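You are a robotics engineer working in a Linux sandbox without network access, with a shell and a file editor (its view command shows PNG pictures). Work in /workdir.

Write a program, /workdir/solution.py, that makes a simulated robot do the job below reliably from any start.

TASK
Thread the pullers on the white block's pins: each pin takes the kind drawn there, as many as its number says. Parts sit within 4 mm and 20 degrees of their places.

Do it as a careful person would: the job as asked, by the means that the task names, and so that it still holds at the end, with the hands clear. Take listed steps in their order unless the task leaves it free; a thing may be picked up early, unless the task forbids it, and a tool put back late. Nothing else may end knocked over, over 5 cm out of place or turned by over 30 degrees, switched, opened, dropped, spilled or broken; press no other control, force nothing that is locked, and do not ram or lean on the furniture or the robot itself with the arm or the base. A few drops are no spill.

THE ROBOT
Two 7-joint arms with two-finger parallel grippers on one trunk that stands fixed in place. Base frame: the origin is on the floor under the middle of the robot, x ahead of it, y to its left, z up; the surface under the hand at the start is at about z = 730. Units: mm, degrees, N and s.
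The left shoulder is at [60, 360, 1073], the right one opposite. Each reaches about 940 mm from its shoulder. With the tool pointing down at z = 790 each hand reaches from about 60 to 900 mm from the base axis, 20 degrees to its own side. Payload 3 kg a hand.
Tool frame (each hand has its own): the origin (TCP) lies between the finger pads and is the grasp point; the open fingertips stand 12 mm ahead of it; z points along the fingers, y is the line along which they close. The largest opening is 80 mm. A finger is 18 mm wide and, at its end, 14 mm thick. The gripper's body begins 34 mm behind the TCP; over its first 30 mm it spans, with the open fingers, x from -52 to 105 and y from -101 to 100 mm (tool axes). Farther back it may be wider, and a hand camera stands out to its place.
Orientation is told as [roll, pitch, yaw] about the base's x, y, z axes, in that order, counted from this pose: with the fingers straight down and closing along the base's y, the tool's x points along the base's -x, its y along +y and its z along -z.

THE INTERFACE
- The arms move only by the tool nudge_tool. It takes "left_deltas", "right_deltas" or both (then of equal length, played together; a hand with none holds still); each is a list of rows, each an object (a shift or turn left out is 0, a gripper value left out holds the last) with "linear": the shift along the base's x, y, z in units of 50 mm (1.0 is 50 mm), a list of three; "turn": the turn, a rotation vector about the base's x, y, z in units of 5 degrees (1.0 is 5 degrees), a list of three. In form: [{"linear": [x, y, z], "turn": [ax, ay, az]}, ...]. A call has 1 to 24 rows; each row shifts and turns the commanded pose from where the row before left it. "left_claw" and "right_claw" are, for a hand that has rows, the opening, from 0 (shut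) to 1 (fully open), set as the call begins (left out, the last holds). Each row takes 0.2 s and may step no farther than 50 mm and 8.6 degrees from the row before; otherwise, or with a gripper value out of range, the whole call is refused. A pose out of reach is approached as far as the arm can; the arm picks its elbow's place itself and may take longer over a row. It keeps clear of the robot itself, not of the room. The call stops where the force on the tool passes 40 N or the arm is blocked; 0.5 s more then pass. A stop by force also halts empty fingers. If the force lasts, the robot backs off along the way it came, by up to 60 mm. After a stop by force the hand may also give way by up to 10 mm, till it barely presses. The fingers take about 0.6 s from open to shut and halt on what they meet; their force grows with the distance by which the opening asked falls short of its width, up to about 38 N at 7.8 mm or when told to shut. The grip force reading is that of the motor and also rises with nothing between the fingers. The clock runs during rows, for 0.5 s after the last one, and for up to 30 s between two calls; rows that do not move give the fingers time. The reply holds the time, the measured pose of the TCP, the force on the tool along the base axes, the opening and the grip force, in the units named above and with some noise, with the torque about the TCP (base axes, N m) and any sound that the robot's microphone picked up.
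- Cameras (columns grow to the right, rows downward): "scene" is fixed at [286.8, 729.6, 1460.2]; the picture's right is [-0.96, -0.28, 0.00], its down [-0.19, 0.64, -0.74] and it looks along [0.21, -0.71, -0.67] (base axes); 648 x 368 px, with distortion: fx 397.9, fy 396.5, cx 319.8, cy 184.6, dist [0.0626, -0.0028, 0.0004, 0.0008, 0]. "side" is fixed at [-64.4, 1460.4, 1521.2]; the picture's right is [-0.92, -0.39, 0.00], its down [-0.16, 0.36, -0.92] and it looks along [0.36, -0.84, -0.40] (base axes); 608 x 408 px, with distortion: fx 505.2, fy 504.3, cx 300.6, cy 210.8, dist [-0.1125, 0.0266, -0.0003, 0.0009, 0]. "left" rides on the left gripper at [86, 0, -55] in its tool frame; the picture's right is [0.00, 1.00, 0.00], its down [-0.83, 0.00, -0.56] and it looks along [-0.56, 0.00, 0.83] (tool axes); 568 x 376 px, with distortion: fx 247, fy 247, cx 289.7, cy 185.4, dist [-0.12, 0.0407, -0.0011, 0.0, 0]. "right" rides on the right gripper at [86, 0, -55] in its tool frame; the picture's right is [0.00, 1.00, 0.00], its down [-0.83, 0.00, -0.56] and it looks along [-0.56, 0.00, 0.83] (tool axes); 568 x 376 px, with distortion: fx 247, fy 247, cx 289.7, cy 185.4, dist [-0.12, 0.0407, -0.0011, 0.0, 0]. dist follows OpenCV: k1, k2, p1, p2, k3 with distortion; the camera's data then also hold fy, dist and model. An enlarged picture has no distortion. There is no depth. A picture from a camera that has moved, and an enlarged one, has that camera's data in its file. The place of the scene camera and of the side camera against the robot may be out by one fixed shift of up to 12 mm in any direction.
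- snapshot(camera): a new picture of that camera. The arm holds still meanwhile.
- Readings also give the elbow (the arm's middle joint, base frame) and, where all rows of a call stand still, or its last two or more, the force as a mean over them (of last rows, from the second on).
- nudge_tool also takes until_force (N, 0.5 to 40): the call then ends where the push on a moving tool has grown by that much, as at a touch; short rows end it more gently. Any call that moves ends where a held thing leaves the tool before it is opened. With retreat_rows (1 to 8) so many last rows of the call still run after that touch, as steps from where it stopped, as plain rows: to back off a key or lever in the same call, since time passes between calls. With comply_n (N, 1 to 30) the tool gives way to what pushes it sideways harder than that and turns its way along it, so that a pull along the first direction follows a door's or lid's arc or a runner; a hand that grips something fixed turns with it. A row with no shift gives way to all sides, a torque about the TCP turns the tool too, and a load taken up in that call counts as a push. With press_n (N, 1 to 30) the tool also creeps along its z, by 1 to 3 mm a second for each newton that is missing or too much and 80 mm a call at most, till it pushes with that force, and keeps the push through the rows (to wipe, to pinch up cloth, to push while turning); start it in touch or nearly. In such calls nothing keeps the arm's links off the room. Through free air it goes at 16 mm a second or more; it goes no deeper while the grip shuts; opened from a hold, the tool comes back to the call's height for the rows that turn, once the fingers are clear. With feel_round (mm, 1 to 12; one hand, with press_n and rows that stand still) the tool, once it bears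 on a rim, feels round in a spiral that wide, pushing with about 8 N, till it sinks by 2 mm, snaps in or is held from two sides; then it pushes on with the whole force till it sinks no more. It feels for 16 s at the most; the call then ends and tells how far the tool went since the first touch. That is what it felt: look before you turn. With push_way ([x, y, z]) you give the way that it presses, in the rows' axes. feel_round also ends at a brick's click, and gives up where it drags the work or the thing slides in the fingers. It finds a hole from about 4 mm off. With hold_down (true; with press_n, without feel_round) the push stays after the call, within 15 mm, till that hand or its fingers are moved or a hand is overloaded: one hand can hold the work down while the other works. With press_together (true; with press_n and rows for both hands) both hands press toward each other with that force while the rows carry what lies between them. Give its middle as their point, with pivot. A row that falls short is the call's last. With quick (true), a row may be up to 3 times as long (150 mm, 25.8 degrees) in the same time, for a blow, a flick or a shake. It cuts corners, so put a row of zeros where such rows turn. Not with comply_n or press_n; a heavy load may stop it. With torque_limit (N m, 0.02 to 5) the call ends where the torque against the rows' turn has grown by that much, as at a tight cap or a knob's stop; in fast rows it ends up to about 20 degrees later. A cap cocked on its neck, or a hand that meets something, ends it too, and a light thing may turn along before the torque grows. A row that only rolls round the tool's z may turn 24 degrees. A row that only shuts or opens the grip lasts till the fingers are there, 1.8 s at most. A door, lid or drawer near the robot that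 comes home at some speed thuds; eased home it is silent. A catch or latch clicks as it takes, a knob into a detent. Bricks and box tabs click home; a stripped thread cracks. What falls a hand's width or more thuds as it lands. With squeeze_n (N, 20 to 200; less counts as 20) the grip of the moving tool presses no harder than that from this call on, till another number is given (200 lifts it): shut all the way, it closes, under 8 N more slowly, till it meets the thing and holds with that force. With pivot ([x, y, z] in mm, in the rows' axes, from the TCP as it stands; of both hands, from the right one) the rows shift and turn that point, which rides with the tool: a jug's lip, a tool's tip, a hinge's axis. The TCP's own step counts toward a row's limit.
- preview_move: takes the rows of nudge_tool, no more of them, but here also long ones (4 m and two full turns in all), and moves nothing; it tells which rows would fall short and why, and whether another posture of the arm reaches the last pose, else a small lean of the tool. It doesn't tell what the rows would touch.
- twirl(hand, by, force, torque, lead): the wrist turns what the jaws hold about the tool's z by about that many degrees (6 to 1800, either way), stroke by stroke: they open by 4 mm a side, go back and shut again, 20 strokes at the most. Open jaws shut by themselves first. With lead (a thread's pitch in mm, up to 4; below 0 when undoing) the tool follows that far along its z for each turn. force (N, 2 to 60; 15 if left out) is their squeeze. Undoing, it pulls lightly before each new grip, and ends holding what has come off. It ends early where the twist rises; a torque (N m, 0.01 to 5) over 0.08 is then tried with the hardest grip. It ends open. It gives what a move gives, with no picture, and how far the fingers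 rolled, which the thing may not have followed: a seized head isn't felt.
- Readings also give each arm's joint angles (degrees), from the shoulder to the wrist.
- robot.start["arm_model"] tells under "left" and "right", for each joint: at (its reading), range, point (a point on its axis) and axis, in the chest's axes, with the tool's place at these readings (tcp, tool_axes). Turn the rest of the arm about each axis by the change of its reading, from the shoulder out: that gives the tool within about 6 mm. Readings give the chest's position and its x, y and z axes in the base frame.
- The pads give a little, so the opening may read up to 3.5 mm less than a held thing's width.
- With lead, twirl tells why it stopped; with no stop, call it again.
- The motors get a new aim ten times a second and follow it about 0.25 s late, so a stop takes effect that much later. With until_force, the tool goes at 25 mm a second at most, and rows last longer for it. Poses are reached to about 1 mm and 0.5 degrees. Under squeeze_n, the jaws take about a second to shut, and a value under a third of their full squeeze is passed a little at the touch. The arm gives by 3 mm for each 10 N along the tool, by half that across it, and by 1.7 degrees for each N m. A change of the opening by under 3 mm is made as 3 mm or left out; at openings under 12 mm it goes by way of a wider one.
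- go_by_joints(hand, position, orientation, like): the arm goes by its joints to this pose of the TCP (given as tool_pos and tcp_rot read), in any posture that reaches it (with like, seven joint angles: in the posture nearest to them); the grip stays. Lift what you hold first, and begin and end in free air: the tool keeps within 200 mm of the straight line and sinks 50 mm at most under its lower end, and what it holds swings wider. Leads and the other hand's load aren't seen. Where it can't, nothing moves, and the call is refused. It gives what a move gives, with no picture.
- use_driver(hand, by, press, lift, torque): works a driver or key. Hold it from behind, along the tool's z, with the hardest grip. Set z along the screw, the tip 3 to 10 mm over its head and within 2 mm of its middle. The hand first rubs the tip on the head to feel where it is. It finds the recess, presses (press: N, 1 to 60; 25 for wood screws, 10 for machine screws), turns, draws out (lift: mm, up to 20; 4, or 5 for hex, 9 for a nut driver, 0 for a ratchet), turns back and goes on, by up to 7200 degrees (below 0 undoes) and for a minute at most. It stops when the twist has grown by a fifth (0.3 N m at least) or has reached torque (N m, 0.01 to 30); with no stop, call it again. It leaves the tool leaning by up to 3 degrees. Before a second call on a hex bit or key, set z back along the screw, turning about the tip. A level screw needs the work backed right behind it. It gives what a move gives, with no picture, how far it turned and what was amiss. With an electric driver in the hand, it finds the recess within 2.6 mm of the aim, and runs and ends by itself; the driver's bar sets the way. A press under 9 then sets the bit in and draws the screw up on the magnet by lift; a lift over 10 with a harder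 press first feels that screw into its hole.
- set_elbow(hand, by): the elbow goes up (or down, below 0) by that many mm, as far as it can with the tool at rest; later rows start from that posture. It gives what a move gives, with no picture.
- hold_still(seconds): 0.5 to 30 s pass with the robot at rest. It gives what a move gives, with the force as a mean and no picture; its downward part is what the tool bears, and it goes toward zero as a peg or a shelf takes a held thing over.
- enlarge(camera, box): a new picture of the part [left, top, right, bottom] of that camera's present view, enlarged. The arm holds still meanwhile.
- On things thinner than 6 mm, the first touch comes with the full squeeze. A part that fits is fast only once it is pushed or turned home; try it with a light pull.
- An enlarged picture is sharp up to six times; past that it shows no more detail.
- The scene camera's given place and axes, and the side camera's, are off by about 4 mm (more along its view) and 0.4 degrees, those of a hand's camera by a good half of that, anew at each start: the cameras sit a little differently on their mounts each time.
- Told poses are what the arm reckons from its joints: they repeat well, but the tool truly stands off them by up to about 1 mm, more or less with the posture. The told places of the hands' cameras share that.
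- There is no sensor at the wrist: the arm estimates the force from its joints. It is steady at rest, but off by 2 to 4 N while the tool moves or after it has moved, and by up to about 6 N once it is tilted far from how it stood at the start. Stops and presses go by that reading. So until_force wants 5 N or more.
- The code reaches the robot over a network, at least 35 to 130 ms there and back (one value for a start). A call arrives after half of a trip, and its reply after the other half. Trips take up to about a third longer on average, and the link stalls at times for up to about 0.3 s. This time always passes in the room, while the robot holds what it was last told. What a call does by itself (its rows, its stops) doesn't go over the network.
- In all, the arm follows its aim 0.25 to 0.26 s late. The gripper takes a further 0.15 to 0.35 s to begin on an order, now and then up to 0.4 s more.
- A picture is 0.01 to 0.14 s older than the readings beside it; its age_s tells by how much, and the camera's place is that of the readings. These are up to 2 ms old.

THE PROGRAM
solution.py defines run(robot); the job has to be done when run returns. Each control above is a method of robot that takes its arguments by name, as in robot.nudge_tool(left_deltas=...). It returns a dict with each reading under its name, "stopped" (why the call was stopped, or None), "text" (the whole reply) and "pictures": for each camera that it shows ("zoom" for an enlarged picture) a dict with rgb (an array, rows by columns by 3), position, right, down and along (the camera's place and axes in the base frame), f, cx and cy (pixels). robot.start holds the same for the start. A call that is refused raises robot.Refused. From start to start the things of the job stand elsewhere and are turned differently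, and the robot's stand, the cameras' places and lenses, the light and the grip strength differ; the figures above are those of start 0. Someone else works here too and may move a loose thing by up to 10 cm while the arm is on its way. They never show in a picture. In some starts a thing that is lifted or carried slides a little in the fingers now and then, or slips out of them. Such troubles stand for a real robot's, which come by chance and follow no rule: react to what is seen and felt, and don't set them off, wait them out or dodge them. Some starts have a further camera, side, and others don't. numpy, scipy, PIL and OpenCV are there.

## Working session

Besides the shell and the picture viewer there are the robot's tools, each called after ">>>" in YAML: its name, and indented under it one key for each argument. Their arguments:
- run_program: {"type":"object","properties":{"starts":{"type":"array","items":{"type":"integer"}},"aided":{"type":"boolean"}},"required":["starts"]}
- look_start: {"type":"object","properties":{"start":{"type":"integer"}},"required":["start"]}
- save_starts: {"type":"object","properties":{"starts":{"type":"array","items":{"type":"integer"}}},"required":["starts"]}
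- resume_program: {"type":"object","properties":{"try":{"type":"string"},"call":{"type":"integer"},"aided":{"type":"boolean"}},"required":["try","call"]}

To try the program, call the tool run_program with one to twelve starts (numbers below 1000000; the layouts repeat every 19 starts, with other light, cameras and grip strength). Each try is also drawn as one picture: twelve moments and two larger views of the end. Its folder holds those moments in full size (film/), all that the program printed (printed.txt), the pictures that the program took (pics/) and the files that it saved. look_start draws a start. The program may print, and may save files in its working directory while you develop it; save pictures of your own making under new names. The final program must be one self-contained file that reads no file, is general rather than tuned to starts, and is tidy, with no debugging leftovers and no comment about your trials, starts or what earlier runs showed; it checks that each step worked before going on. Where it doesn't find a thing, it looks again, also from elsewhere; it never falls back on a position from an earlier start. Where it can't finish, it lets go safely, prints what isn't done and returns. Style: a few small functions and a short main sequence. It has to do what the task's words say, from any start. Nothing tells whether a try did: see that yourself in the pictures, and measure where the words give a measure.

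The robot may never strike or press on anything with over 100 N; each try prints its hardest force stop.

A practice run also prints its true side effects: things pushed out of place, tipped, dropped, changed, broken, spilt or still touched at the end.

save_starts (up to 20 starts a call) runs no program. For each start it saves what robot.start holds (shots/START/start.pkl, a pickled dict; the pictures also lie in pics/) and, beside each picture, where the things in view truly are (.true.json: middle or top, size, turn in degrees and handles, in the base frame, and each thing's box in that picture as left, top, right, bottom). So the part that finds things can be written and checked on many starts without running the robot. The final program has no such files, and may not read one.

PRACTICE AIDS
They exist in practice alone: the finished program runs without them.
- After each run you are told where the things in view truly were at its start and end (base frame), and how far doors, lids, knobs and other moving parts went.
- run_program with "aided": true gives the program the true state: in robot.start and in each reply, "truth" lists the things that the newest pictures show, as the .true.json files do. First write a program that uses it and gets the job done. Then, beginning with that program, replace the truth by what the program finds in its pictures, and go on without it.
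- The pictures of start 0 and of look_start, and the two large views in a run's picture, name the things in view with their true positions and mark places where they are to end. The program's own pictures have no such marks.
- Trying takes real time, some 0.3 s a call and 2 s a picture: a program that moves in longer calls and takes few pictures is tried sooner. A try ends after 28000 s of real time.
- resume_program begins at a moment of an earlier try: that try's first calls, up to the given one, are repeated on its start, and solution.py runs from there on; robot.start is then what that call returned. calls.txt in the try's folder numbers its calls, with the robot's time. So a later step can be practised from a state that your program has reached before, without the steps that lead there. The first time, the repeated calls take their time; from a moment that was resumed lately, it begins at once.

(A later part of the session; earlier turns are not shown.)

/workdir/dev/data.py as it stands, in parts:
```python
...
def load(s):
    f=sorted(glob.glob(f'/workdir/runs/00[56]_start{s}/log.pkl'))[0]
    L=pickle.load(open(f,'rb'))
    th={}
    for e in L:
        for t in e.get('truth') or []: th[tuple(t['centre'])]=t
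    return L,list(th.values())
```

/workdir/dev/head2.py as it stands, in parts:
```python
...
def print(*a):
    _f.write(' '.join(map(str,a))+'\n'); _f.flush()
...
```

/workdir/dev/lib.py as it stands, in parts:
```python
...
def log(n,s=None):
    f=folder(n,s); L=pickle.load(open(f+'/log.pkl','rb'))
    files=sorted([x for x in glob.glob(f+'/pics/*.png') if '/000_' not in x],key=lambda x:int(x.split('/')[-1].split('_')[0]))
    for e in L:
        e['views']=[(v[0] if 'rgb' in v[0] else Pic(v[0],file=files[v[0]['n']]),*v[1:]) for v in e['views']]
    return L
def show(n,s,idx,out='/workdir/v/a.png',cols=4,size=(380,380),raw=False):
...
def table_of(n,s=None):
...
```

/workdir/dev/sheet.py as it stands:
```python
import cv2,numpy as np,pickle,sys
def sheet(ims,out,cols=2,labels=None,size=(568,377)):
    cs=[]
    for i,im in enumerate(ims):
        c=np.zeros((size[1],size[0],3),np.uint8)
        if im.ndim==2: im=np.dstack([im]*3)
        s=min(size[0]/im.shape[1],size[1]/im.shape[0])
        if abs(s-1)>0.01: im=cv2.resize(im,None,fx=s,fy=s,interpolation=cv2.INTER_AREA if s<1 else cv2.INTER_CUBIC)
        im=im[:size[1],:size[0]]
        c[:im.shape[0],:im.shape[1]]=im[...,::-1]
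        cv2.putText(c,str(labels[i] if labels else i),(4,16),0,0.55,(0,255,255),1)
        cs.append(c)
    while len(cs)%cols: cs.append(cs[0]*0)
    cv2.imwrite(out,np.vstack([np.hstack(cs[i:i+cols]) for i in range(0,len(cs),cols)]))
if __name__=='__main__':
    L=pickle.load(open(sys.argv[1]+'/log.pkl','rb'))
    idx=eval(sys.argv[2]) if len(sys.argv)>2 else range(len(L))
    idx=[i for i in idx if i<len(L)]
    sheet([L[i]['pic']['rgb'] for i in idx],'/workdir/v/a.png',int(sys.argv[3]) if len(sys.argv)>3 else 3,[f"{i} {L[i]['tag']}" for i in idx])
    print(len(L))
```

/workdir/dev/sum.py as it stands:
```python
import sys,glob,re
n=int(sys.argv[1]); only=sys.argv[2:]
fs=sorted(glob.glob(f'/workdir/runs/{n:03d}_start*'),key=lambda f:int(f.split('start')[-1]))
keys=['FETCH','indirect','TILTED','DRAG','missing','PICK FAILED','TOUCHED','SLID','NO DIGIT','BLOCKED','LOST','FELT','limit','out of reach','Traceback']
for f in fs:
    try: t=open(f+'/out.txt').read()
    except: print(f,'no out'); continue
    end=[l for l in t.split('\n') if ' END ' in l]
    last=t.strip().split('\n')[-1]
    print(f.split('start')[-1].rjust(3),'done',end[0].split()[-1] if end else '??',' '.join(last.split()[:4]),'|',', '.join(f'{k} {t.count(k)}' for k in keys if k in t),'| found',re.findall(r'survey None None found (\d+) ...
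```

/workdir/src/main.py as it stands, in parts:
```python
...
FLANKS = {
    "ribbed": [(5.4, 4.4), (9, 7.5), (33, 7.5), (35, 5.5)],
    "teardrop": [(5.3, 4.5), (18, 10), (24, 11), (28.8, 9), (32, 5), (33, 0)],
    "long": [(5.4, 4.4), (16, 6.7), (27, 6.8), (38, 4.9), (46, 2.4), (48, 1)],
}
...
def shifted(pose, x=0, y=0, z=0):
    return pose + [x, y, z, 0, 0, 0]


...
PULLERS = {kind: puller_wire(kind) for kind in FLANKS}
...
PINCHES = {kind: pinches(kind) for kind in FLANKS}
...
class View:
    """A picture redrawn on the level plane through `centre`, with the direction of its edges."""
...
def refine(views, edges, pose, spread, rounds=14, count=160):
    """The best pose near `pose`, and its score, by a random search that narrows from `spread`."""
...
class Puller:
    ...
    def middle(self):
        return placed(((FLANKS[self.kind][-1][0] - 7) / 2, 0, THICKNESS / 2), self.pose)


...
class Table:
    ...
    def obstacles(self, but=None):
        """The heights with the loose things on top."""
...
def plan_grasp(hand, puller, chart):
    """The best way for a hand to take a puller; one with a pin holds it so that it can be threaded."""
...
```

View /workdir/v/a.png

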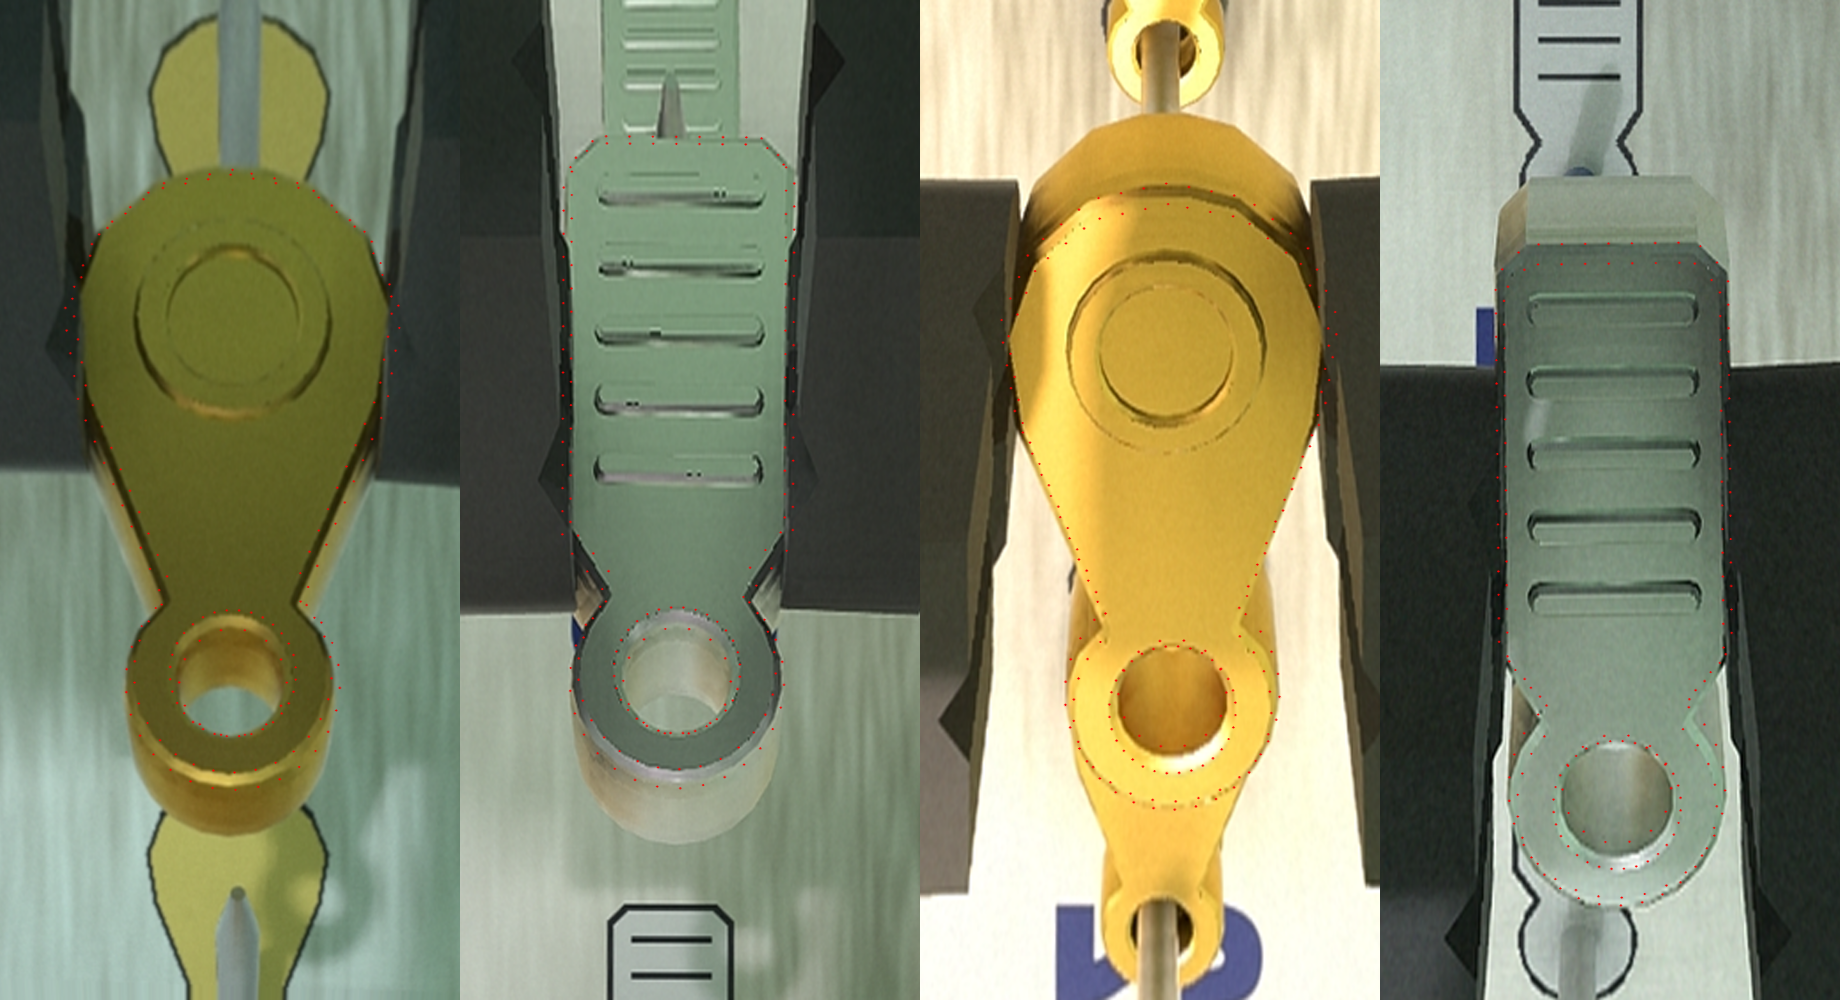

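```bash
cd /workdir && cat > dev/c7.py <<'EOF'
import sys; sys.path.insert(0,'/workdir/dev')
from lib import *
from multiprocessing import Pool
C=pickle.load(open('/workdir/dev/c2.pkl','rb'))
def job(s):
    L=log(11,s); R=[]
    for i,e in enumerate(L[:200 if s==9 else None]):
        if e['tag']=='held': name=e['name']
        if e['tag']=='seated':
            k=e['kind']; a=e['views'][0]; v=View(a[0],C[s,name,'011',1],*a[2:])
            seat=e['pose']-np.r_[e['off'][:2],0,e['off'][2],0,0]
            p,sc=refine([v],PULLERS[k],seat,(1,1,0,3,0,0))
            p2,sc2=refine([v],PULLERS[k],shifted(seat,z=5),(1,1,0,3,0,0))
            p3,sc3=refine([v],PULLERS[k],seat+(0,0,0,20,0,0),(1,1,0,3,0,0))
            R.append((s,i,k,seat[2],e['score'],sc,*(p-seat)[[0,1,3]],sc2,np.linalg.norm((p2-seat)[:2]),sc3,(p3-seat)[3]))
    return R
R=sum(Pool(2).map(job,(0,1,2,3,5,6,7,8,9)),[])
for k in FLANKS:
    a=np.array([r[3:] for r in R if r[2]==k]); print(k,len(a)); print(np.percentile(a,[0,5,50,95,100],axis=0))
for r in R:
    if r[5]<0.42 or abs(r[8])>4: print(r[:3],np.array(r[3:]))
EOF
OMP_NUM_THREADS=1 python3 dev/c7.py
```

```text
ribbed 69
[[784.     0.29   0.29  -1.55  -3.08  -1.51   0.15   0.34   0.15  -1.6 ]
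 [784.     0.32   0.31  -0.87  -2.64  -0.81   0.18   1.61   0.22  -0.53]
 [789.     0.47   0.48   0.32  -0.52  -0.01   0.36   4.55   0.34   1.19]
 [794.     0.6    0.59   1.05   1.29   1.27   0.46   8.16   0.57  32.01]
 [794.     0.63   0.61   1.29   2.34   6.65   0.52  15.39   0.61  42.42]]
teardrop 49
[[784.     0.24   0.22  -2.93 -10.07  -1.79   0.02   0.58   0.05  -1.57]
 [784.     0.26   0.25  -1.08  -2.29  -1.25   0.1    2.     0.23  -1.16]
 [789.     0.56   0.58   0.33  -0.23   0.42   0.46   5.43   0.37   0.76]
 [794.     0.64   0.66   1.55   1.63   5.1    0.55  10.08   0.65  18.7 ]
 [794.     0.65   0.69   2.14   1.99   6.73   0.6   14.49   0.67  32.46]]
long 47
[[784.     0.33   0.33  -1.03  -9.16  -1.47   0.29   3.25   0.26  -1.47]
 [784.     0.41   0.41  -0.63  -2.26  -0.99   0.34   3.97   0.27  -0.8 ]
 [784.     0.54   0.55   0.17  -0.89   0.07   0.44   6.73   0.51   0.07]
 [794.     0.65   0.66   1.16   0.89   0.85   0.58   9.77   0.64  20.45]
 [794.     0.66   0.67   1.41   1.93   2.88   0.59  11.42   0.67  20.97]]
(0, 32, 'ribbed') [794.     0.29   0.29   0.21  -1.56  -0.79   0.25  15.39   0.23   4.05]
(0, 50, 'ribbed') [789.     0.41   0.41   0.72   0.19   1.07   0.34   4.2    0.41   1.09]
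(0, 60, 'ribbed') [794.     0.38   0.38   0.85  -0.61  -0.28   0.28   4.19   0.23  23.3 ]
(0, 78, 'ribbed') [789.     0.36   0.37   1.29  -0.14   0.72   0.3    3.63   0.22  22.59]
(0, 115, 'teardrop') [789.     0.5    0.53  -2.93  -9.44   5.87   0.04   2.11   0.09  32.46]
(0, 124, 'teardrop') [789.     0.37   0.35  -0.63  -1.98  -0.78   0.27   9.28   0.36  -0.31]
(0, 130, 'teardrop') [794.     0.37   0.38  -2.41 -10.07   1.16   0.02   2.53   0.05  29.39]
(0, 151, 'teardrop') [794.     0.25   0.24  -0.36  -1.96  -0.74   0.2   14.49   0.24  -0.58]
(1, 12, 'ribbed') [789.     0.35   0.37  -0.06  -0.99  -0.52   0.2    2.06   0.38  -0.4 ]
(1, 21, 'ribbed') [794.     0.29   0.29   0.72  -0.95  -0.43   0.16   2.53   0.29  -0.42]
(1, 54, 'ribbed') [789.     0.42   0.42  -0.07  -1.02  -1.     0.36   2.96   0.23  33.53]
(1, 62, 'ribbed') [794.     0.35   0.36   0.84   0.43  -0.26   0.25   4.38   0.36  -0.3 ]
(1, 114, 'teardrop') [789.     0.32   0.3   -0.34   0.67   2.29   0.1    0.58   0.31   2.64]
(1, 120, 'teardrop') [794.     0.24   0.22  -0.61  -0.58   1.23   0.1    1.92   0.23   1.32]
(1, 160, 'long') [794.     0.33   0.35   1.13  -1.72  -1.13   0.29   8.99   0.35  -0.07]
(2, 21, 'ribbed') [794.     0.32   0.29   0.87   0.33  -0.26   0.17   0.34   0.29  -0.32]
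(2, 97, 'teardrop') [789.     0.34   0.33   2.14  -2.09  -1.79   0.13   2.49   0.34   0.12]
(2, 103, 'teardrop') [794.     0.28   0.26   0.49  -1.6    0.77   0.21  10.44   0.26   0.38]
(2, 127, 'long') [794.     0.39   0.33   0.99  -9.16   0.51   0.31  11.42   0.39   0.01]
(3, 19, 'ribbed') [794.     0.32   0.33  -0.77  -1.45   0.29   0.28  14.56   0.33   0.08]
(3, 72, 'ribbed') [794.     0.37   0.36   0.9    1.73   0.08   0.28   6.58   0.31  -0.1 ]
(3, 78, 'ribbed') [789.     0.41   0.4   -0.29  -0.59  -1.51   0.34   3.44   0.4   -1.6 ]
(3, 115, 'teardrop') [789.     0.36   0.38  -0.75  -1.24   0.05   0.32   8.02   0.37  -0.26]
(3, 121, 'teardrop') [794.     0.3    0.3   -1.06  -1.18   1.12   0.12   1.85   0.3    0.91]
(5, 26, 'ribbed') [794.     0.34   0.34   0.44  -0.41  -0.7    0.2    2.62   0.34  -0.69]
(5, 45, 'ribbed') [794.     0.39   0.39   1.19  -0.3    0.11   0.22   1.85   0.21  29.74]
(5, 57, 'ribbed') [789.     0.42   0.45   0.89   0.29   6.65   0.39   6.11   0.45   6.64]
(5, 70, 'teardrop') [789.     0.53   0.56   0.33   1.67   4.32   0.5    6.47   0.56   3.9 ]
(5, 87, 'teardrop') [789.     0.38   0.38  -0.08  -1.6    0.81   0.29   8.56   0.38   0.89]
(5, 93, 'teardrop') [794.     0.24   0.23  -1.1   -1.07   3.11   0.2   10.43   0.23   2.71]
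(6, 63, 'ribbed') [794.     0.42   0.41   0.5   -0.15   1.16   0.32   3.77   0.41   1.2 ]
(6, 117, 'teardrop') [789.     0.4    0.41   0.    -1.91  -1.57   0.31   9.56   0.41  -1.57]
(6, 123, 'teardrop') [794.     0.4    0.38  -0.12  -1.38   0.96   0.29   7.91   0.39   0.13]
(7, 26, 'ribbed') [794.     0.33   0.32   0.28  -2.69   0.39   0.15   1.27   0.26   1.31]
(7, 135, 'teardrop') [784.     0.4    0.4    0.29  -2.42   0.05   0.3    8.83   0.4    0.08]
(7, 141, 'teardrop') [789.     0.34   0.36  -0.78   1.16   5.4    0.25   6.58   0.36   5.29]
(8, 36, 'ribbed') [794.     0.32   0.31   1.07  -0.99   0.65   0.31  12.4    0.31   0.65]
(8, 62, 'ribbed') [794.     0.37   0.37   0.86  -0.22   0.66   0.29   4.55   0.23  18.6 ]
(8, 69, 'ribbed') [789.     0.38   0.38   0.7    0.94   0.63   0.32   4.9    0.22  24.77]
(8, 114, 'teardrop') [789.     0.58   0.59   0.52   0.68   4.65   0.46   5.64   0.59   4.65]
(8, 125, 'teardrop') [794.     0.57   0.57  -0.1    0.01   6.73   0.42   5.51   0.57   7.39]
(8, 149, 'long') [794.     0.41   0.4   -0.09  -2.15  -0.46   0.33  10.86   0.4   -0.48]
```

```bash
cd /workdir && grep -n "FETCH\|DRAG\|on it\|inspect\|limit\|missing\|FAILED\|TOUCHED" runs/011_start3/out.txt | awk '/FETCH/{f=$0; next} {if(f){print f; f=""} print}' | cut -c1-190 | head -120
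```

```text
72: 162  258.0 FETCH ribbed [780.7 -151.0 730.5] try 1 right
74: 168  263.5   #22 inspect ribbed [776.5 -137.6 736.3 288.4 10.0 -22.3] score 0.64 floor 730.00 flat 0.48 off 2.82 chose TILTED
75: 168  263.5    DRAG [773.0 -146.5 753.3 345.0 8.0 0.0] [0.0 36.0 0.0]
77: 175  274.8    on it [0.4 0.6 2.0 0.1 0.2 0.2]
78: 177  279.1 FETCH ribbed [783.1 -129.4 736.2] try 2 right
80: 180  282.2   #24 missing ribbed [777.4 -116.4 736.3 289.5 10.0 -22.3]
82: 182  285.4 FETCH ribbed [784.4 -146.6 734.7] try 1 right
84: 187  289.8   #27 inspect ribbed [780.7 -133.0 730.5 286.7 -0.2 -2.9] score 0.70 floor 730.00 flat 0.69 off 0.07 chose flat
85: 187  289.8    DRAG [790.2 -153.0 747.0 345.0 0.0 0.0] [9.3 34.8 0.0]
87: 194  302.1    on it [0.7 -0.1 -0.3 -0.2 -0.1 0.0]
103: 235  366.0 FETCH ribbed [785.6 146.1 729.9] try 1 left
105: 241  376.1   #37 inspect ribbed [776.5 140.5 738.0 48.2 11.0 11.3] score 0.68 floor 730.00 flat 0.57 off 3.64 chose TILTED
106: 241  376.1    DRAG [793.4 149.0 752.2 300.0 -8.0 0.0] [36.0 0.0 0.0]
108: 247  385.2 FETCH ribbed [786.2 151.1 737.8] try 2 left
110: 252  389.6   #40 inspect ribbed [776.9 140.5 738.1 48.2 11.0 10.8] score 0.68 floor 730.00 flat 0.55 off 3.31 chose TILTED
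111: 252  389.6    DRAG [793.8 149.1 752.3 300.0 -8.0 0.0] [36.0 0.0 0.0]
113: 257  397.1    on it [0.6 -0.2 3.9 0.0 0.2 0.0]
114: 258  399.7     ! nudge_tool stopped in row 11 (left hand): the force on the tool passed its limit at 40 N (the readings are from after the stop); the commanded pose is now the measured 
115: 259  401.0 FETCH ribbed [808.6 151.0 737.9] try 3 left
116: 262  404.9   #42 missing ribbed [798.8 140.8 738.1 48.2 11.0 10.8]
118: 264  406.5 FETCH ribbed [789.7 151.8 733.0] try 1 left
120: 268  410.1   #45 inspect ribbed [781.4 141.0 731.0 54.4 -0.5 -0.5] score 0.70 floor 730.00 flat 0.70 off 0.52 chose flat
121: 268  410.1    DRAG [798.5 156.4 748.0 180.0 8.0 0.0] [36.0 0.0 0.0]
123: 275  420.1    on it [-1.0 0.1 1.1 -0.2 0.2 0.1]
124: 276  421.9     ! nudge_tool stopped in row 7 (left hand): the force on the tool passed its limit at 40 N (the readings are from after the stop); the commanded pose is now the measured o
125: 277  423.2 FETCH ribbed [810.8 152.1 732.5] try 2 left
126: 280  425.2   #47 missing ribbed [802.6 140.8 730.0 54.3 0.0 0.0]
128: 282  426.8 FETCH ribbed [795.6 151.2 733.3] try 1 left
130: 284  428.5    DRAG [804.9 155.4 748.0 180.0 8.0 0.0] [34.8 9.3 0.0]
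132: 290  436.6    on it [0.5 -0.2 1.1 0.2 0.1 0.0]
133: 292  440.9 FETCH ribbed [816.6 156.6 732.5] try 2 left
134: 295  443.7   #51 missing ribbed [808.3 145.3 730.0 54.0 0.0 0.0]
151: 335  502.8 FETCH ribbed [519.2 215.6 743.9] try 1 left
155: 345  515.9    TOUCHED [0.5 0.9 0.9 -0.3 -0.4 0.0] [0.2, -0.6, -0.4]
218: 507  747.5 FETCH teardrop [466.8 145.5 745.2] try 1 left
220: 512  752.2   #93 inspect teardrop [455.0 142.1 741.5 21.7 0.2 0.4] score 0.72 floor 743.00 flat 0.72 off 0.61 chose flat
291: 695 1008.8 FETCH long [430.6 -401.9 730.8] try 1 right
293: 700 1013.5   #129 inspect long [429.6 -381.8 729.3 272.2 1.6 -2.1] score 0.77 floor 730.00 flat 0.78 off 0.22 chose flat
294: 700 1013.5    DRAG [424.4 -401.1 748.0 0.0 8.0 0.0] [-0.0 -36.0 0.0]
296: 706 1022.0    on it [-0.3 -0.0 0.0 0.1 0.3 -0.2]
297: 707 1023.6     ! nudge_tool stopped in row 6 (right hand): the force on the tool passed its limit at 40 N (the readings are from after the stop); the commanded pose is now the measured 
298: 708 1025.0 FETCH long [431.2 -424.0 732.5] try 2 right
299: 711 1027.3   #131 missing long [430.4 -403.5 730.0 272.0 0.0 0.0]
301: 713 1028.9 FETCH long [431.3 -404.0 730.3] try 1 right
303: 717 1033.3   #134 inspect long [430.0 -384.2 730.1 272.2 -0.3 -2.1] score 0.68 floor 730.00 flat 0.70 off 0.38 chose flat
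304: 717 1033.3    DRAG [424.6 -403.4 748.0 0.0 8.0 0.0] [-0.0 -36.0 0.0]
306: 722 1040.4    on it [-0.4 -0.1 0.0 0.2 0.3 0.1]
307: 723 1042.2     ! nudge_tool stopped in row 6 (right hand): the force on the tool passed its limit at 40 N (the readings are from after the stop); the commanded pose is now the measured 
308: 724 1043.5 FETCH long [431.4 -426.2 732.5] try 2 right
309: 727 1045.8   #136 missing long [430.7 -405.7 730.0 272.1 0.0 0.0]
311: 729 1047.3 FETCH long [431.0 -409.4 730.6] try 1 right
313: 733 1051.4   #139 inspect long [430.8 -389.4 729.3 271.8 -0.7 -2.0] score 0.68 floor 730.00 flat 0.70 off 0.58 chose flat
314: 733 1051.4    DRAG [425.3 -408.6 748.0 0.0 8.0 0.0] [-0.0 -36.0 0.0]
316: 738 1058.0    on it [-0.4 0.2 0.2 0.0 0.2 -0.1]
317: 739 1061.1     ! nudge_tool stopped in row 12 (right hand): the force on the tool passed its limit at 40 N (the readings are from after the stop); the commanded pose is now the measured
318: 740 1062.5 FETCH long [432.1 -431.6 732.5] try 2 right
320: 745 1066.5   #142 inspect long [430.5 -412.5 729.1 272.3 -0.2 -0.2] score 0.68 floor 730.00 flat 0.69 off 0.59 chose flat
321: 745 1066.5    DRAG [425.0 -431.7 748.0 0.0 8.0 0.0] [-0.0 -36.0 0.0]
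323: 751 1074.7    on it [-0.3 -0.1 0.2 -0.3 0.0 0.4]
324: 752 1076.6     ! nudge_tool stopped in row 7 (right hand): the force on the tool passed its limit at 40 N (the readings are from after the stop); the commanded pose is now the measured 
325: 753 1078.0 FETCH long [431.4 -454.5 732.5] try 3 right
326: 756 1080.2   #144 missing long [430.7 -434.0 730.0 272.2 0.0 0.0]
328: 758 1081.8 FETCH long [431.1 -439.4 731.1] try 1 right
330: 762 1086.0   #147 inspect long [430.7 -419.2 729.1 272.4 -0.2 -0.4] score 0.66 floor 730.00 flat 0.70 off 0.73 chose flat
331: 762 1086.0    DRAG none
332: 762 1086.0 FETCH long [431.6 -439.9 732.5] try 2 right
334: 766 1090.4   #149 inspect long [430.4 -419.1 729.3 272.4 -0.4 -0.8] score 0.68 floor 730.00 flat 0.69 off 0.51 chose flat
335: 766 1090.4    DRAG none
336: 766 1090.4 FETCH long [431.3 -439.8 732.5] try 3 right
338: 770 1094.8   #151 inspect long [430.7 -419.2 729.4 272.3 -0.4 -0.2] score 0.66 floor 730.00 flat 0.70 off 0.77 chose flat
339: 770 1094.8    DRAG none
340: 770 1094.8 FETCH long [431.5 -439.9 732.5] try 4 right
342: 774 1099.2   #153 inspect long [430.2 -419.0 730.6 272.5 -0.2 -2.1] score 0.67 floor 730.00 flat 0.70 off 0.50 chose flat
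343: 774 1099.2    DRAG none
344: 774 1099.2 FETCH long [431.2 -439.7 732.5] try 5 right
346: 778 1103.6   #155 inspect long [430.3 -419.1 729.6 272.4 -0.7 -0.9] score 0.69 floor 730.00 flat 0.70 off 0.28 chose flat
347: 778 1103.6    DRAG none
381: 863 1226.4 FETCH long [768.7 179.3 729.1] try 1 left
382: 866 1229.3   #173 missing long [771.7 199.7 730.0 266.7 7.2 49.0]
393: 891 1264.9 FETCH long [431.2 -439.7 732.5] try 6 right
395: 897 1273.5   #181 inspect long [430.1 -419.2 730.8 272.5 -0.1 -2.1] score 0.74 floor 730.00 flat 0.77 off 0.59 chose flat
396: 897 1273.5    DRAG none
397: 897 1273.5 FETCH long [431.1 -439.9 732.5] try 7 right
399: 901 1277.3   #183 inspect long [430.9 -419.0 728.7 272.3 -0.5 -0.2] score 0.66 floor 730.00 flat 0.70 off 0.87 chose flat
400: 901 1277.3    DRAG none
401: 901 1277.3 FETCH long [431.8 -439.7 732.5] try 8 right
403: 905 1282.0   #185 inspect long [430.1 -419.0 730.3 272.4 -0.3 -1.8] score 0.66 floor 730.00 flat 0.69 off 0.55 chose flat
404: 905 1282.0    DRAG none
405: 905 1282.0 FETCH long [431.1 -439.6 732.5] try 9 right
407: 909 1286.4   #187 inspect long [431.1 -418.8 728.4 272.4 0.2 -0.2] score 0.67 floor 730.00 flat 0.69 off 0.81 chose flat
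408: 909 1286.4    DRAG none
409: 909 1286.4 FETCH long [432.0 -439.6 732.5] try 10 right
411: 913 1291.7   #189 inspect long [430.4 -419.1 730.1 272.5 -0.2 -0.8] score 0.66 floor 730.00 flat 0.68 off 0.47 chose flat
412: 913 1291.7    DRAG none
413: 913 1291.7 FETCH long [431.3 -439.7 732.5] try 11 right
415: 917 1296.2   #191 inspect long [430.7 -419.1 729.2 272.1 -1.1 -0.9] score 0.65 floor 730.00 flat 0.69 off 1.00 chose flat
416: 917 1296.2    DRAG none
417: 917 1296.2 FETCH long [431.5 -439.9 732.5] try 12 right
419: 921 1300.7   #193 inspect long [430.7 -419.1 729.6 272.2 -0.9 0.0] score 0.69 floor 730.00 flat 0.69 off 0.23 chose flat
420: 921 1300.7    DRAG none
```

```bash
cd /workdir && for s in 0 1 2 3 5 6 7 8; do grep -B2 "limit" runs/011_start$s/out.txt | grep -v "^--" | sed -e 's/the force on the tool passed its limit at//' -e 's/(the readings are from after the stop); the commanded pose is now the measured one//' | cut -c1-250 | grep -v "hover" | sed "s/^/$s /"; done | head -90
```

```text
0   74  131.9    on it [0.7 0.0 0.4 0.1 0.1 0.0]
0   75  133.6     ! nudge_tool stopped in row 6 (right hand):  40 N  [737.9, -471.9, 760.3] [-0.1, 0.1, 90.1] [-36.3, 56.2, 31.8, 89.7, -38.2, 45.2, -78.5]
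1  525  834.1    on it [-0.0 0.6 0.3 0.1 -0.1 0.2]
1  526  837.2     ! nudge_tool stopped in row 12 (left hand):  40 N  [402.6, 99.6, 760.5] [-0.1, 0.0, -90.0] [29.2, 22.9, 5.5, 147.6, -12.1, 9.9, -43.8]
1  807 1236.7    on it [-0.2 0.2 0.5 0.0 0.0 -0.1]
1  808 1239.2     ! nudge_tool stopped in row 10 (right hand):  40 N  [384.2, -509.5, 760.3] [-0.1, 0.0, 15.1] [-12.3, 18.4, -5.1, 159.0, 30.2, 3.1, -62.4]
3  257  397.1    on it [0.6 -0.2 3.9 0.0 0.2 0.0]
3  258  399.7     ! nudge_tool stopped in row 11 (left hand):  40 N  [817.7, 148.6, 744.1] [-0.3, -7.6, -60.0] [13.2, 69.2, 2.4, 58.0, 4.5, 47.8, -48.9]
3  275  420.1    on it [-1.0 0.1 1.1 -0.2 0.2 0.1]
3  276  421.9     ! nudge_tool stopped in row 7 (left hand):  40 N  [805.8, 156.0, 749.1] [0.2, 8.1, 179.9] [4.2, 65.0, 16.3, 68.4, -24.3, 41.9, -152.4]
3  706 1022.0    on it [-0.3 -0.0 0.0 0.1 0.3 -0.2]
3  707 1023.6     ! nudge_tool stopped in row 6 (right hand):  40 N  [424.6, -404.4, 748.0] [0.0, 8.0, 0.2] [-23.4, 21.5, 11.5, 152.8, -23.4, 15.2, 10.6]
3  722 1040.4    on it [-0.4 -0.1 0.0 0.2 0.3 0.1]
3  723 1042.2     ! nudge_tool stopped in row 6 (right hand):  40 N  [424.9, -407.0, 748.3] [0.1, 8.1, 0.3] [-22.6, 21.4, 10.8, 152.7, -21.7, 15.2, 8.8]
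3  738 1058.0    on it [-0.4 0.2 0.2 0.0 0.2 -0.1]
3  739 1061.1     ! nudge_tool stopped in row 12 (right hand):  40 N  [424.9, -441.0, 748.1] [0.0, 8.1, 0.1] [-24.8, 21.7, 8.5, 151.9, -21.1, 15.4, 4.0]
3  751 1074.7    on it [-0.3 -0.1 0.2 -0.3 0.0 0.4]
3  752 1076.6     ! nudge_tool stopped in row 7 (right hand):  40 N  [425.4, -440.8, 748.4] [0.3, 7.6, -0.2] [-24.6, 21.6, 8.3, 152.1, -19.8, 14.7, 3.1]
6  552  802.1    on it [0.3 -0.6 3.5 0.3 -0.1 0.4]
6  553  804.2     ! nudge_tool stopped in row 8 (right hand):  40 N  [373.5, -226.1, 747.0] [0.0, 0.0, 0.3] [2.2, 22.0, 7.5, 156.6, -60.5, 3.2, 69.3]
6  571  829.5    on it [0.2 0.3 0.2 0.3 0.1 0.2]
6  572  832.0     ! nudge_tool stopped in row 10 (right hand):  40 N  [373.8, -211.7, 747.4] [0.0, 0.2, 0.2] [26.3, 20.4, 0.6, 161.0, 6.8, -1.3, 19.8]
8  318  468.4    on it [0.4 -0.3 0.2 -0.1 -0.2 0.1]
8  319  471.4     ! nudge_tool stopped in row 12 (left hand):  40 N  [435.6, 201.2, 760.4] [0.0, -0.3, -90.1] [14.9, 21.3, 5.1, 151.6, -12.8, 7.3, -57.8]
```

```bash
cd /workdir && python3 - <<'EOF'
import sys; sys.path.insert(0,'/workdir/dev')
from lib import *
ims=[];lab=[]
for s,idx in((0,(32,50,115,130,151)),(1,(21,120,160)),(2,(103,127)),(8,(114,125))):
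    a,b=show(11,s,idx,out=None); ims+=a; lab+=b
sheet(ims,'/workdir/v/a.png',4,lab,size=(400,400))
EOF
```

```text
(no output)
```

View /workdir/v/a.png

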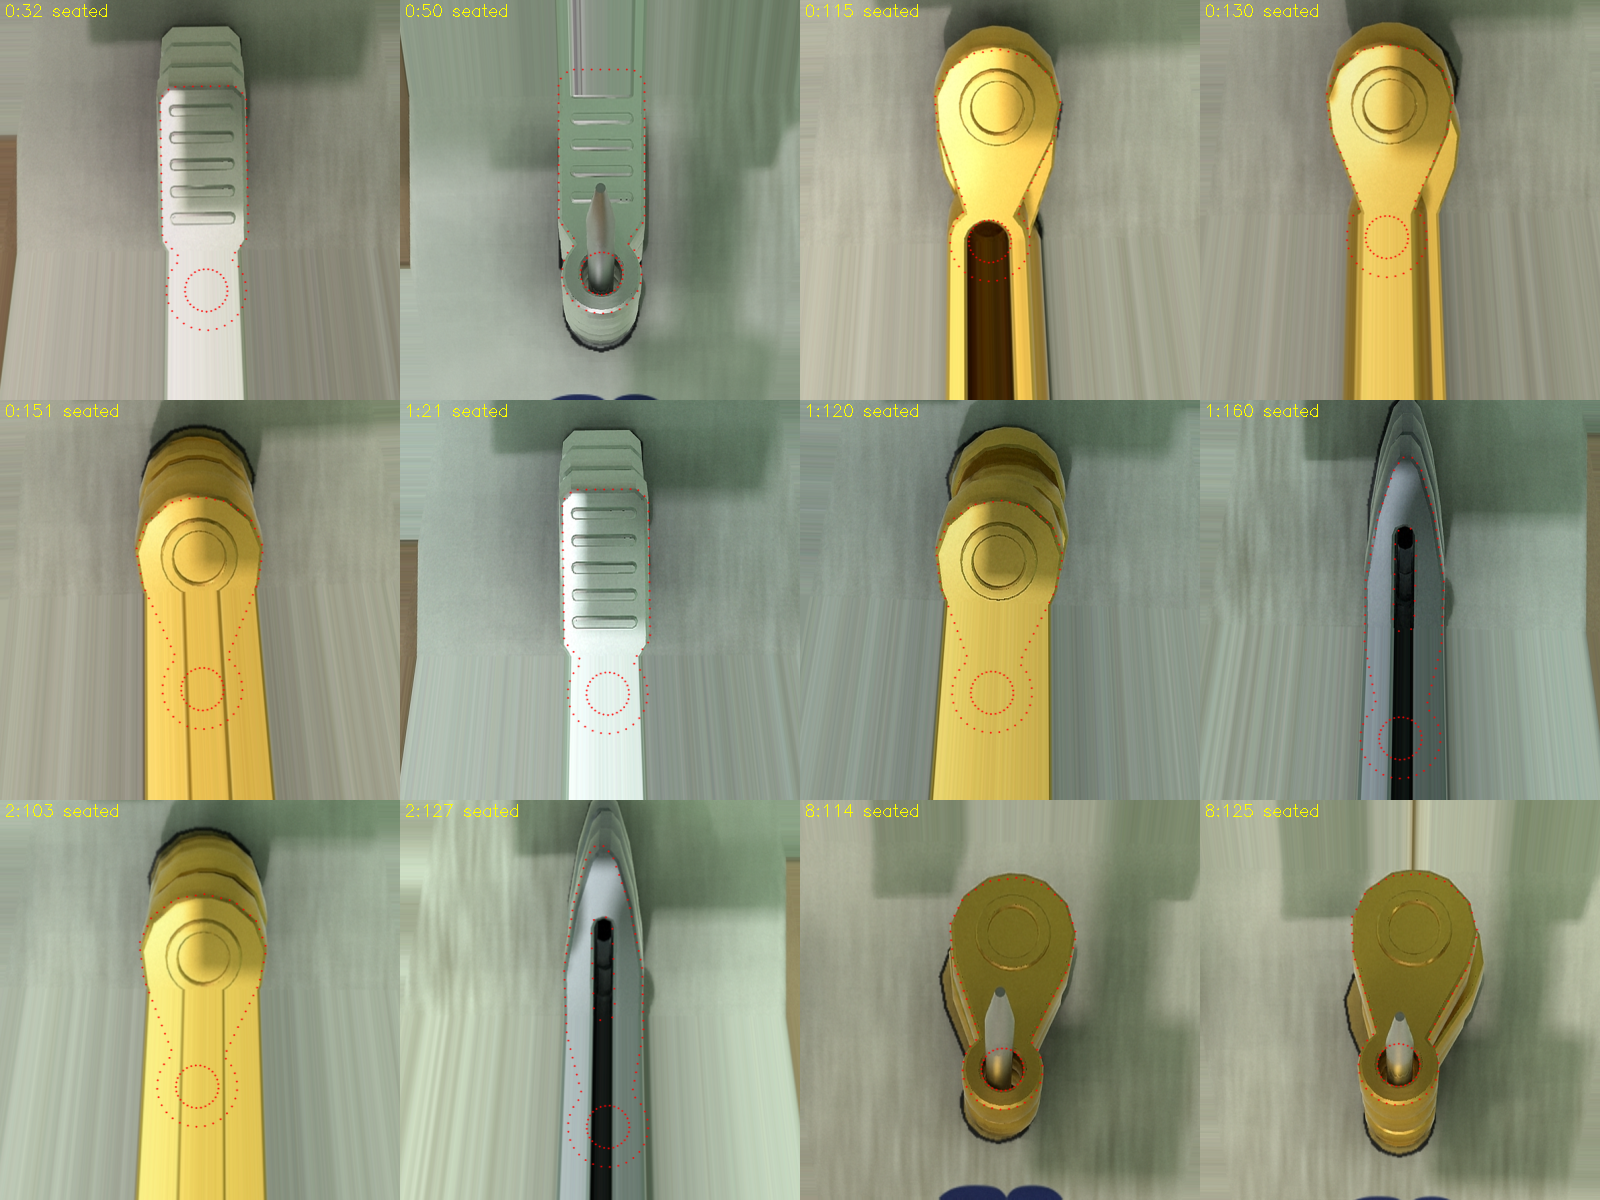

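```bash
cd /workdir && python3 - <<'EOF'
import sys; sys.path.insert(0,'/workdir/dev')
from lib import *
ims,lab=show(11,3,(128,129,146,147),out=None)
t,hands=table_of(11,3)
ch=t.obstacles(); im=np.uint8(np.clip((ch-725)*4,0,255)); im=np.dstack([im,im,np.maximum(im,t.clutter*255)])
x0,y0=430-100,-410+900
ims.append(cv2.resize(im[y0-100:y0+100,x0-100:x0+100],None,fx=2,fy=2,interpolation=0)); lab.append('map')
sheet(ims,'/workdir/v/a.png',4,lab,size=(400,400))
print(t.board,t.block)
p=min(t.pullers,key=lambda p:np.linalg.norm(p.middle()[:2]-(430,-402)))
p.pose=np.array([429.6,-381.8,730,272.2,0,0])
ch=t.obstacles(but=p)
print(plan_grasp(hands[1],p,ch))
print(PINCHES['long'][(abs(PINCHES['long'][:,2]-90)<20)])
EOF
```

```text
[605.29 -75.95   0.    -0.03   0.     0.  ] [640.72 -76.77   0.     0.31   0.     0.  ]
None
[[ 20.03  -2.21  78.    54.06   2.44]
 [ 20.45  -0.26  78.    54.06   0.67]
 [ 20.86   1.7   78.    54.06  -1.2 ]
 [ 21.33   3.65  78.    53.96  -2.59]
 [ 20.1   -4.12  84.    54.77   4.3 ]
 [ 20.31  -2.13  84.    54.77   2.42]
 [ 20.52  -0.15  84.    54.77   0.42]
 [ 20.72   1.84  84.    54.77  -1.58]
 [ 20.93   3.83  84.    54.77  -3.45]
 [ 21.22   5.81  84.    54.62  -4.84]
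 [ 20.51  -6.    90.    54.98   5.78]
 [ 20.51  -4.    90.    54.98   3.91]
 [ 20.51  -2.    90.    54.98   1.91]
 [ 20.51  -0.    90.    54.98  -0.09]
 [ 20.51   2.    90.    54.98  -2.09]
 [ 20.51   4.    90.    54.98  -4.09]
 [ 20.51   6.    90.    54.98  -5.85]
 [ 21.4   -6.8   96.    54.51   5.65]
 [ 21.05  -4.83  96.    54.8    4.38]
 [ 20.84  -2.84  96.    54.8    2.76]
 [ 20.63  -0.85  96.    54.8    0.76]
 [ 20.42   1.14  96.    54.8   -1.24]
 [ 20.22   3.13  96.    54.8   -3.24]
 [ 19.87   5.1   96.    54.51  -4.81]
 [ 21.36  -3.64 102.    54.     2.52]
 [ 20.88  -1.7  102.    54.13   1.14]
 [ 20.47   0.26 102.    54.13  -0.74]
 [ 19.93   2.19 102.    53.88  -2.42]]
```

View /workdir/v/a.png

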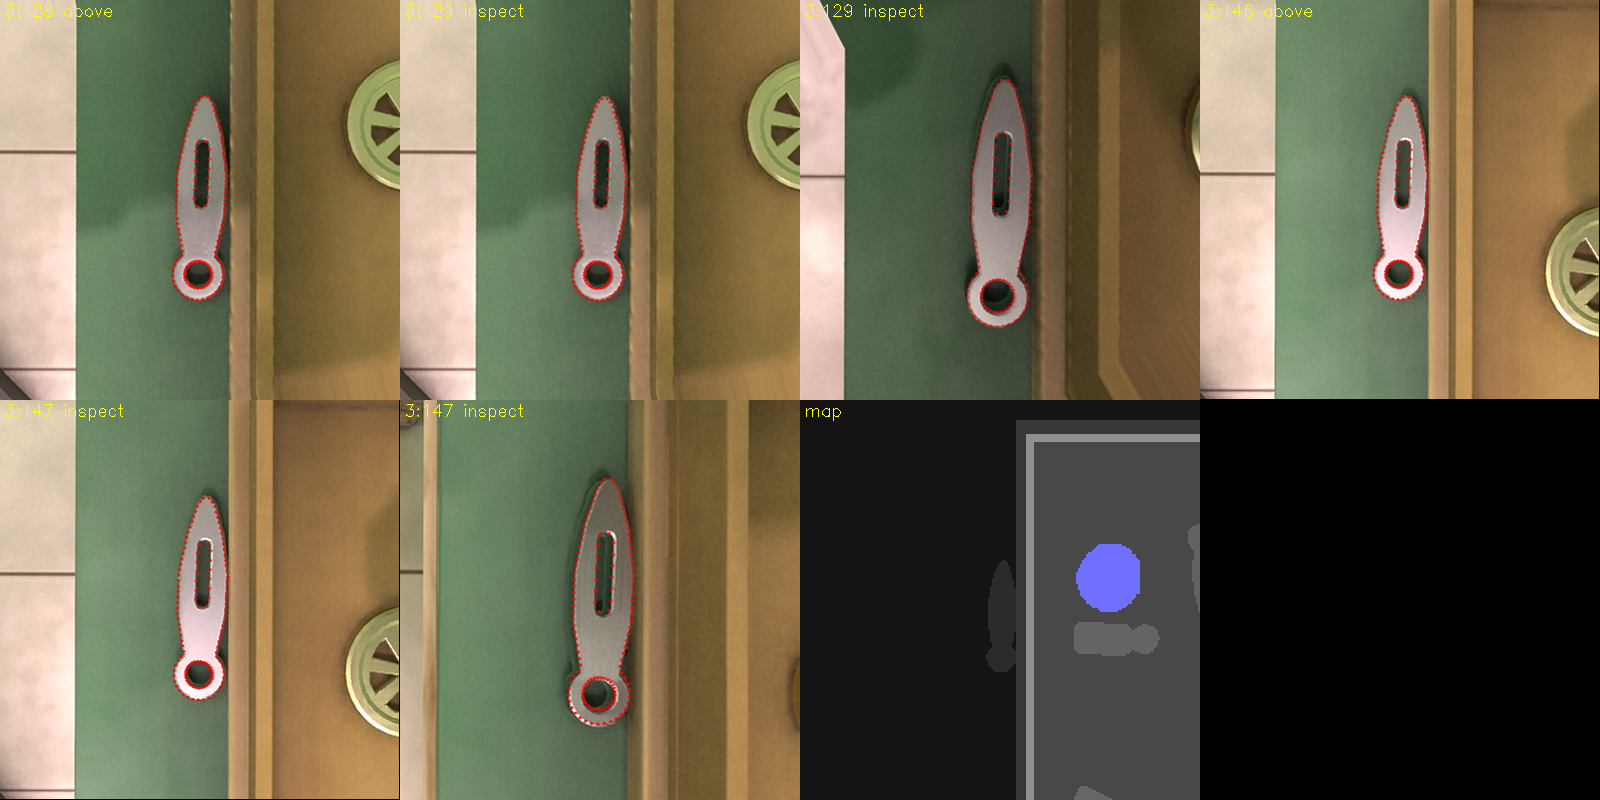

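```bash
cd /workdir && python3 dev/sum.py 11; for s in 0 1 2 3 5 6 7 8; do grep -h -B3 "BLOCKED\|PICK FAILED" runs/011_start$s/out.txt | grep -v "^--" | cut -c1-230 | sed "s/^/$s /"; done | head -70; echo; for s in 0 1 2 3 5 6 7 8; do awk -v s=$s '/FETCH/{f=$0} /missing/{ if (f ~ /try 1/) print s, $0}' runs/011_start$s/out.txt | cut -c1-150; done
```

```text
  0 done 20 977 1374.1 cpu 48.39 | FETCH 44, indirect 8, TILTED 2, DRAG 3, missing 7, TOUCHED 1, SLID 2, LOST 10, FELT 10, limit 1 | found ['20']
  1 done 20 1113 1697.2 cpu 44.54 | FETCH 41, indirect 12, TILTED 2, DRAG 2, PICK FAILED 1, SLID 1, LOST 11, FELT 11, limit 2, out of reach 8 | found ['20']
  2 done 20 773 1179.6 cpu 38.18 | FETCH 30, indirect 7, TILTED 4, DRAG 2, PICK FAILED 1, TOUCHED 1, SLID 1, LOST 7, FELT 7, out of reach 1 | found ['20']
  3 done 19 1002 1457.9 cpu 64.05 | FETCH 58, indirect 8, TILTED 3, DRAG 22, missing 8, TOUCHED 1, SLID 1, LOST 6, FELT 6, limit 6, out of reach 1 | found ['20', '2', '2']
  4 done ?? 1 3.1 cpu 0.47 | limit 2, Traceback 1 | found []
  5 done 20 711 1039.0 cpu 34.48 | FETCH 27, indirect 6, TILTED 2, SLID 1, LOST 6, FELT 6 | found ['20']
  6 done 20 833 1203.8 cpu 43.94 | FETCH 38, indirect 8, TILTED 9, DRAG 7, missing 1, SLID 2, LOST 4, FELT 4, limit 2 | found ['20']
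  7 done 17 1776 2435.9 cpu 76.21 | FETCH 74, indirect 13, TILTED 3, missing 1, TOUCHED 1, SLID 37, LOST 5, FELT 5 | found ['20', '3', '4']
  8 done 20 897 1296.4 cpu 44.04 | FETCH 40, indirect 10, TILTED 5, DRAG 2, missing 3, PICK FAILED 2, TOUCHED 1, SLID 5, LOST 5, FELT 5, limit 1 | found ['20']
  9 done 0 7229 10450.4 cpu 421.78 | FETCH 571, indirect 112, TILTED 171, DRAG 143, missing 109, PICK FAILED 112, TOUCHED 28, SLID 6, NO DIGIT 159, LOST 1, FELT 27, limit 9 | found ['20', '19', '30']
1  317  504.8     ! nudge_tool left hand out of reach, approached as far as the arm can: row 1 (row 1: the arm is stretched; short by 4.0 mm and 4.0 degrees) [814.4, 238.8, 980.9] [-0.4, 17.2, 50.1] [3.9, 66.2, 4.3, 26.0, 10.6, 97.1
1  318  505.6     ! nudge_tool left hand out of reach, approached as far as the arm can: row 1 (row 1: the arm is stretched; short by 4.0 mm and 4.0 degrees) [812.6, 238.6, 975.8] [-0.4, 16.8, 46.4] [4.2, 66.4, 4.2, 26.3, 9.7, 97.3,
1  322  520.4    shut 0.00 15.00 17.90 [-6.2 42.9 2.2 170.3 16.7 -0.2]
1  324  524.5    PICK FAILED
2  209  337.1    grasp left [768.6 118.1 755.8 17.0 8.0 0.0] 13.96 21.96 43.06 indirect
2  211  342.4   #35 hover ribbed [769.2 118.4 741.0 17.6 15.8 2.5] score 0.74 by [0.7 0.2 -0.1]
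2  215  350.0    shut 0.00 13.96 27.80 [0.2 -0.8 1.4 0.3 -0.2 -0.2]
2  217  353.6    PICK FAILED
8  539  758.9    grasp right [725.7 -164.4 751.0 -2.4 0.0 0.0] 39.75 44.75 43.40 indirect
8  542  763.0   #100 hover teardrop [726.5 -151.9 736.4 263.1 -5.5 -44.3] score 0.58 by [-0.1 -0.4 -0.3]
8  546  770.9    shut 0.00 39.75 19.30 [0.4 -0.4 1.6 0.3 0.0 0.2]
8  548  774.4    PICK FAILED
8  821 1177.0   #154 inspect long [728.2 -96.6 735.1 90.3 -3.3 3.4] score 0.43 floor 730.00 flat 0.41 off 1.45 chose TILTED
8  821 1177.0    grasp right [728.1 -76.3 750.5 0.3 16.0 0.0] 54.98 62.98 39.41 indirect
8  823 1181.3   #155 hover long [728.8 -96.2 735.1 92.0 -3.3 3.4] score 0.34 by [0.6 0.4 1.7]
8  823 1181.3    PICK FAILED

0  741 1049.5   #132 missing teardrop [637.5 -159.1 784.0 270.9 2.0 1.6]
0  745 1052.5   #134 missing teardrop [637.5 -159.2 784.0 270.8 1.8 1.5]
0  749 1055.8   #136 missing teardrop [637.9 -159.6 784.0 271.3 3.1 0.8]
0  753 1058.9   #138 missing teardrop [638.2 -158.6 784.0 271.0 1.1 1.8]
0  757 1062.0   #140 missing teardrop [638.0 -159.2 784.0 270.8 2.1 0.7]
0  761 1065.0   #142 missing teardrop [638.0 -159.5 784.0 271.2 2.6 0.8]
3  866 1229.3   #173 missing long [771.7 199.7 730.0 266.7 7.2 49.0]
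7 1563 2106.3   #272 missing long [647.4 -61.4 784.0 90.6 1.6 -1.4]
8  813 1170.0   #151 missing long [730.4 -94.8 730.0 90.8 -1.2 3.2]
```

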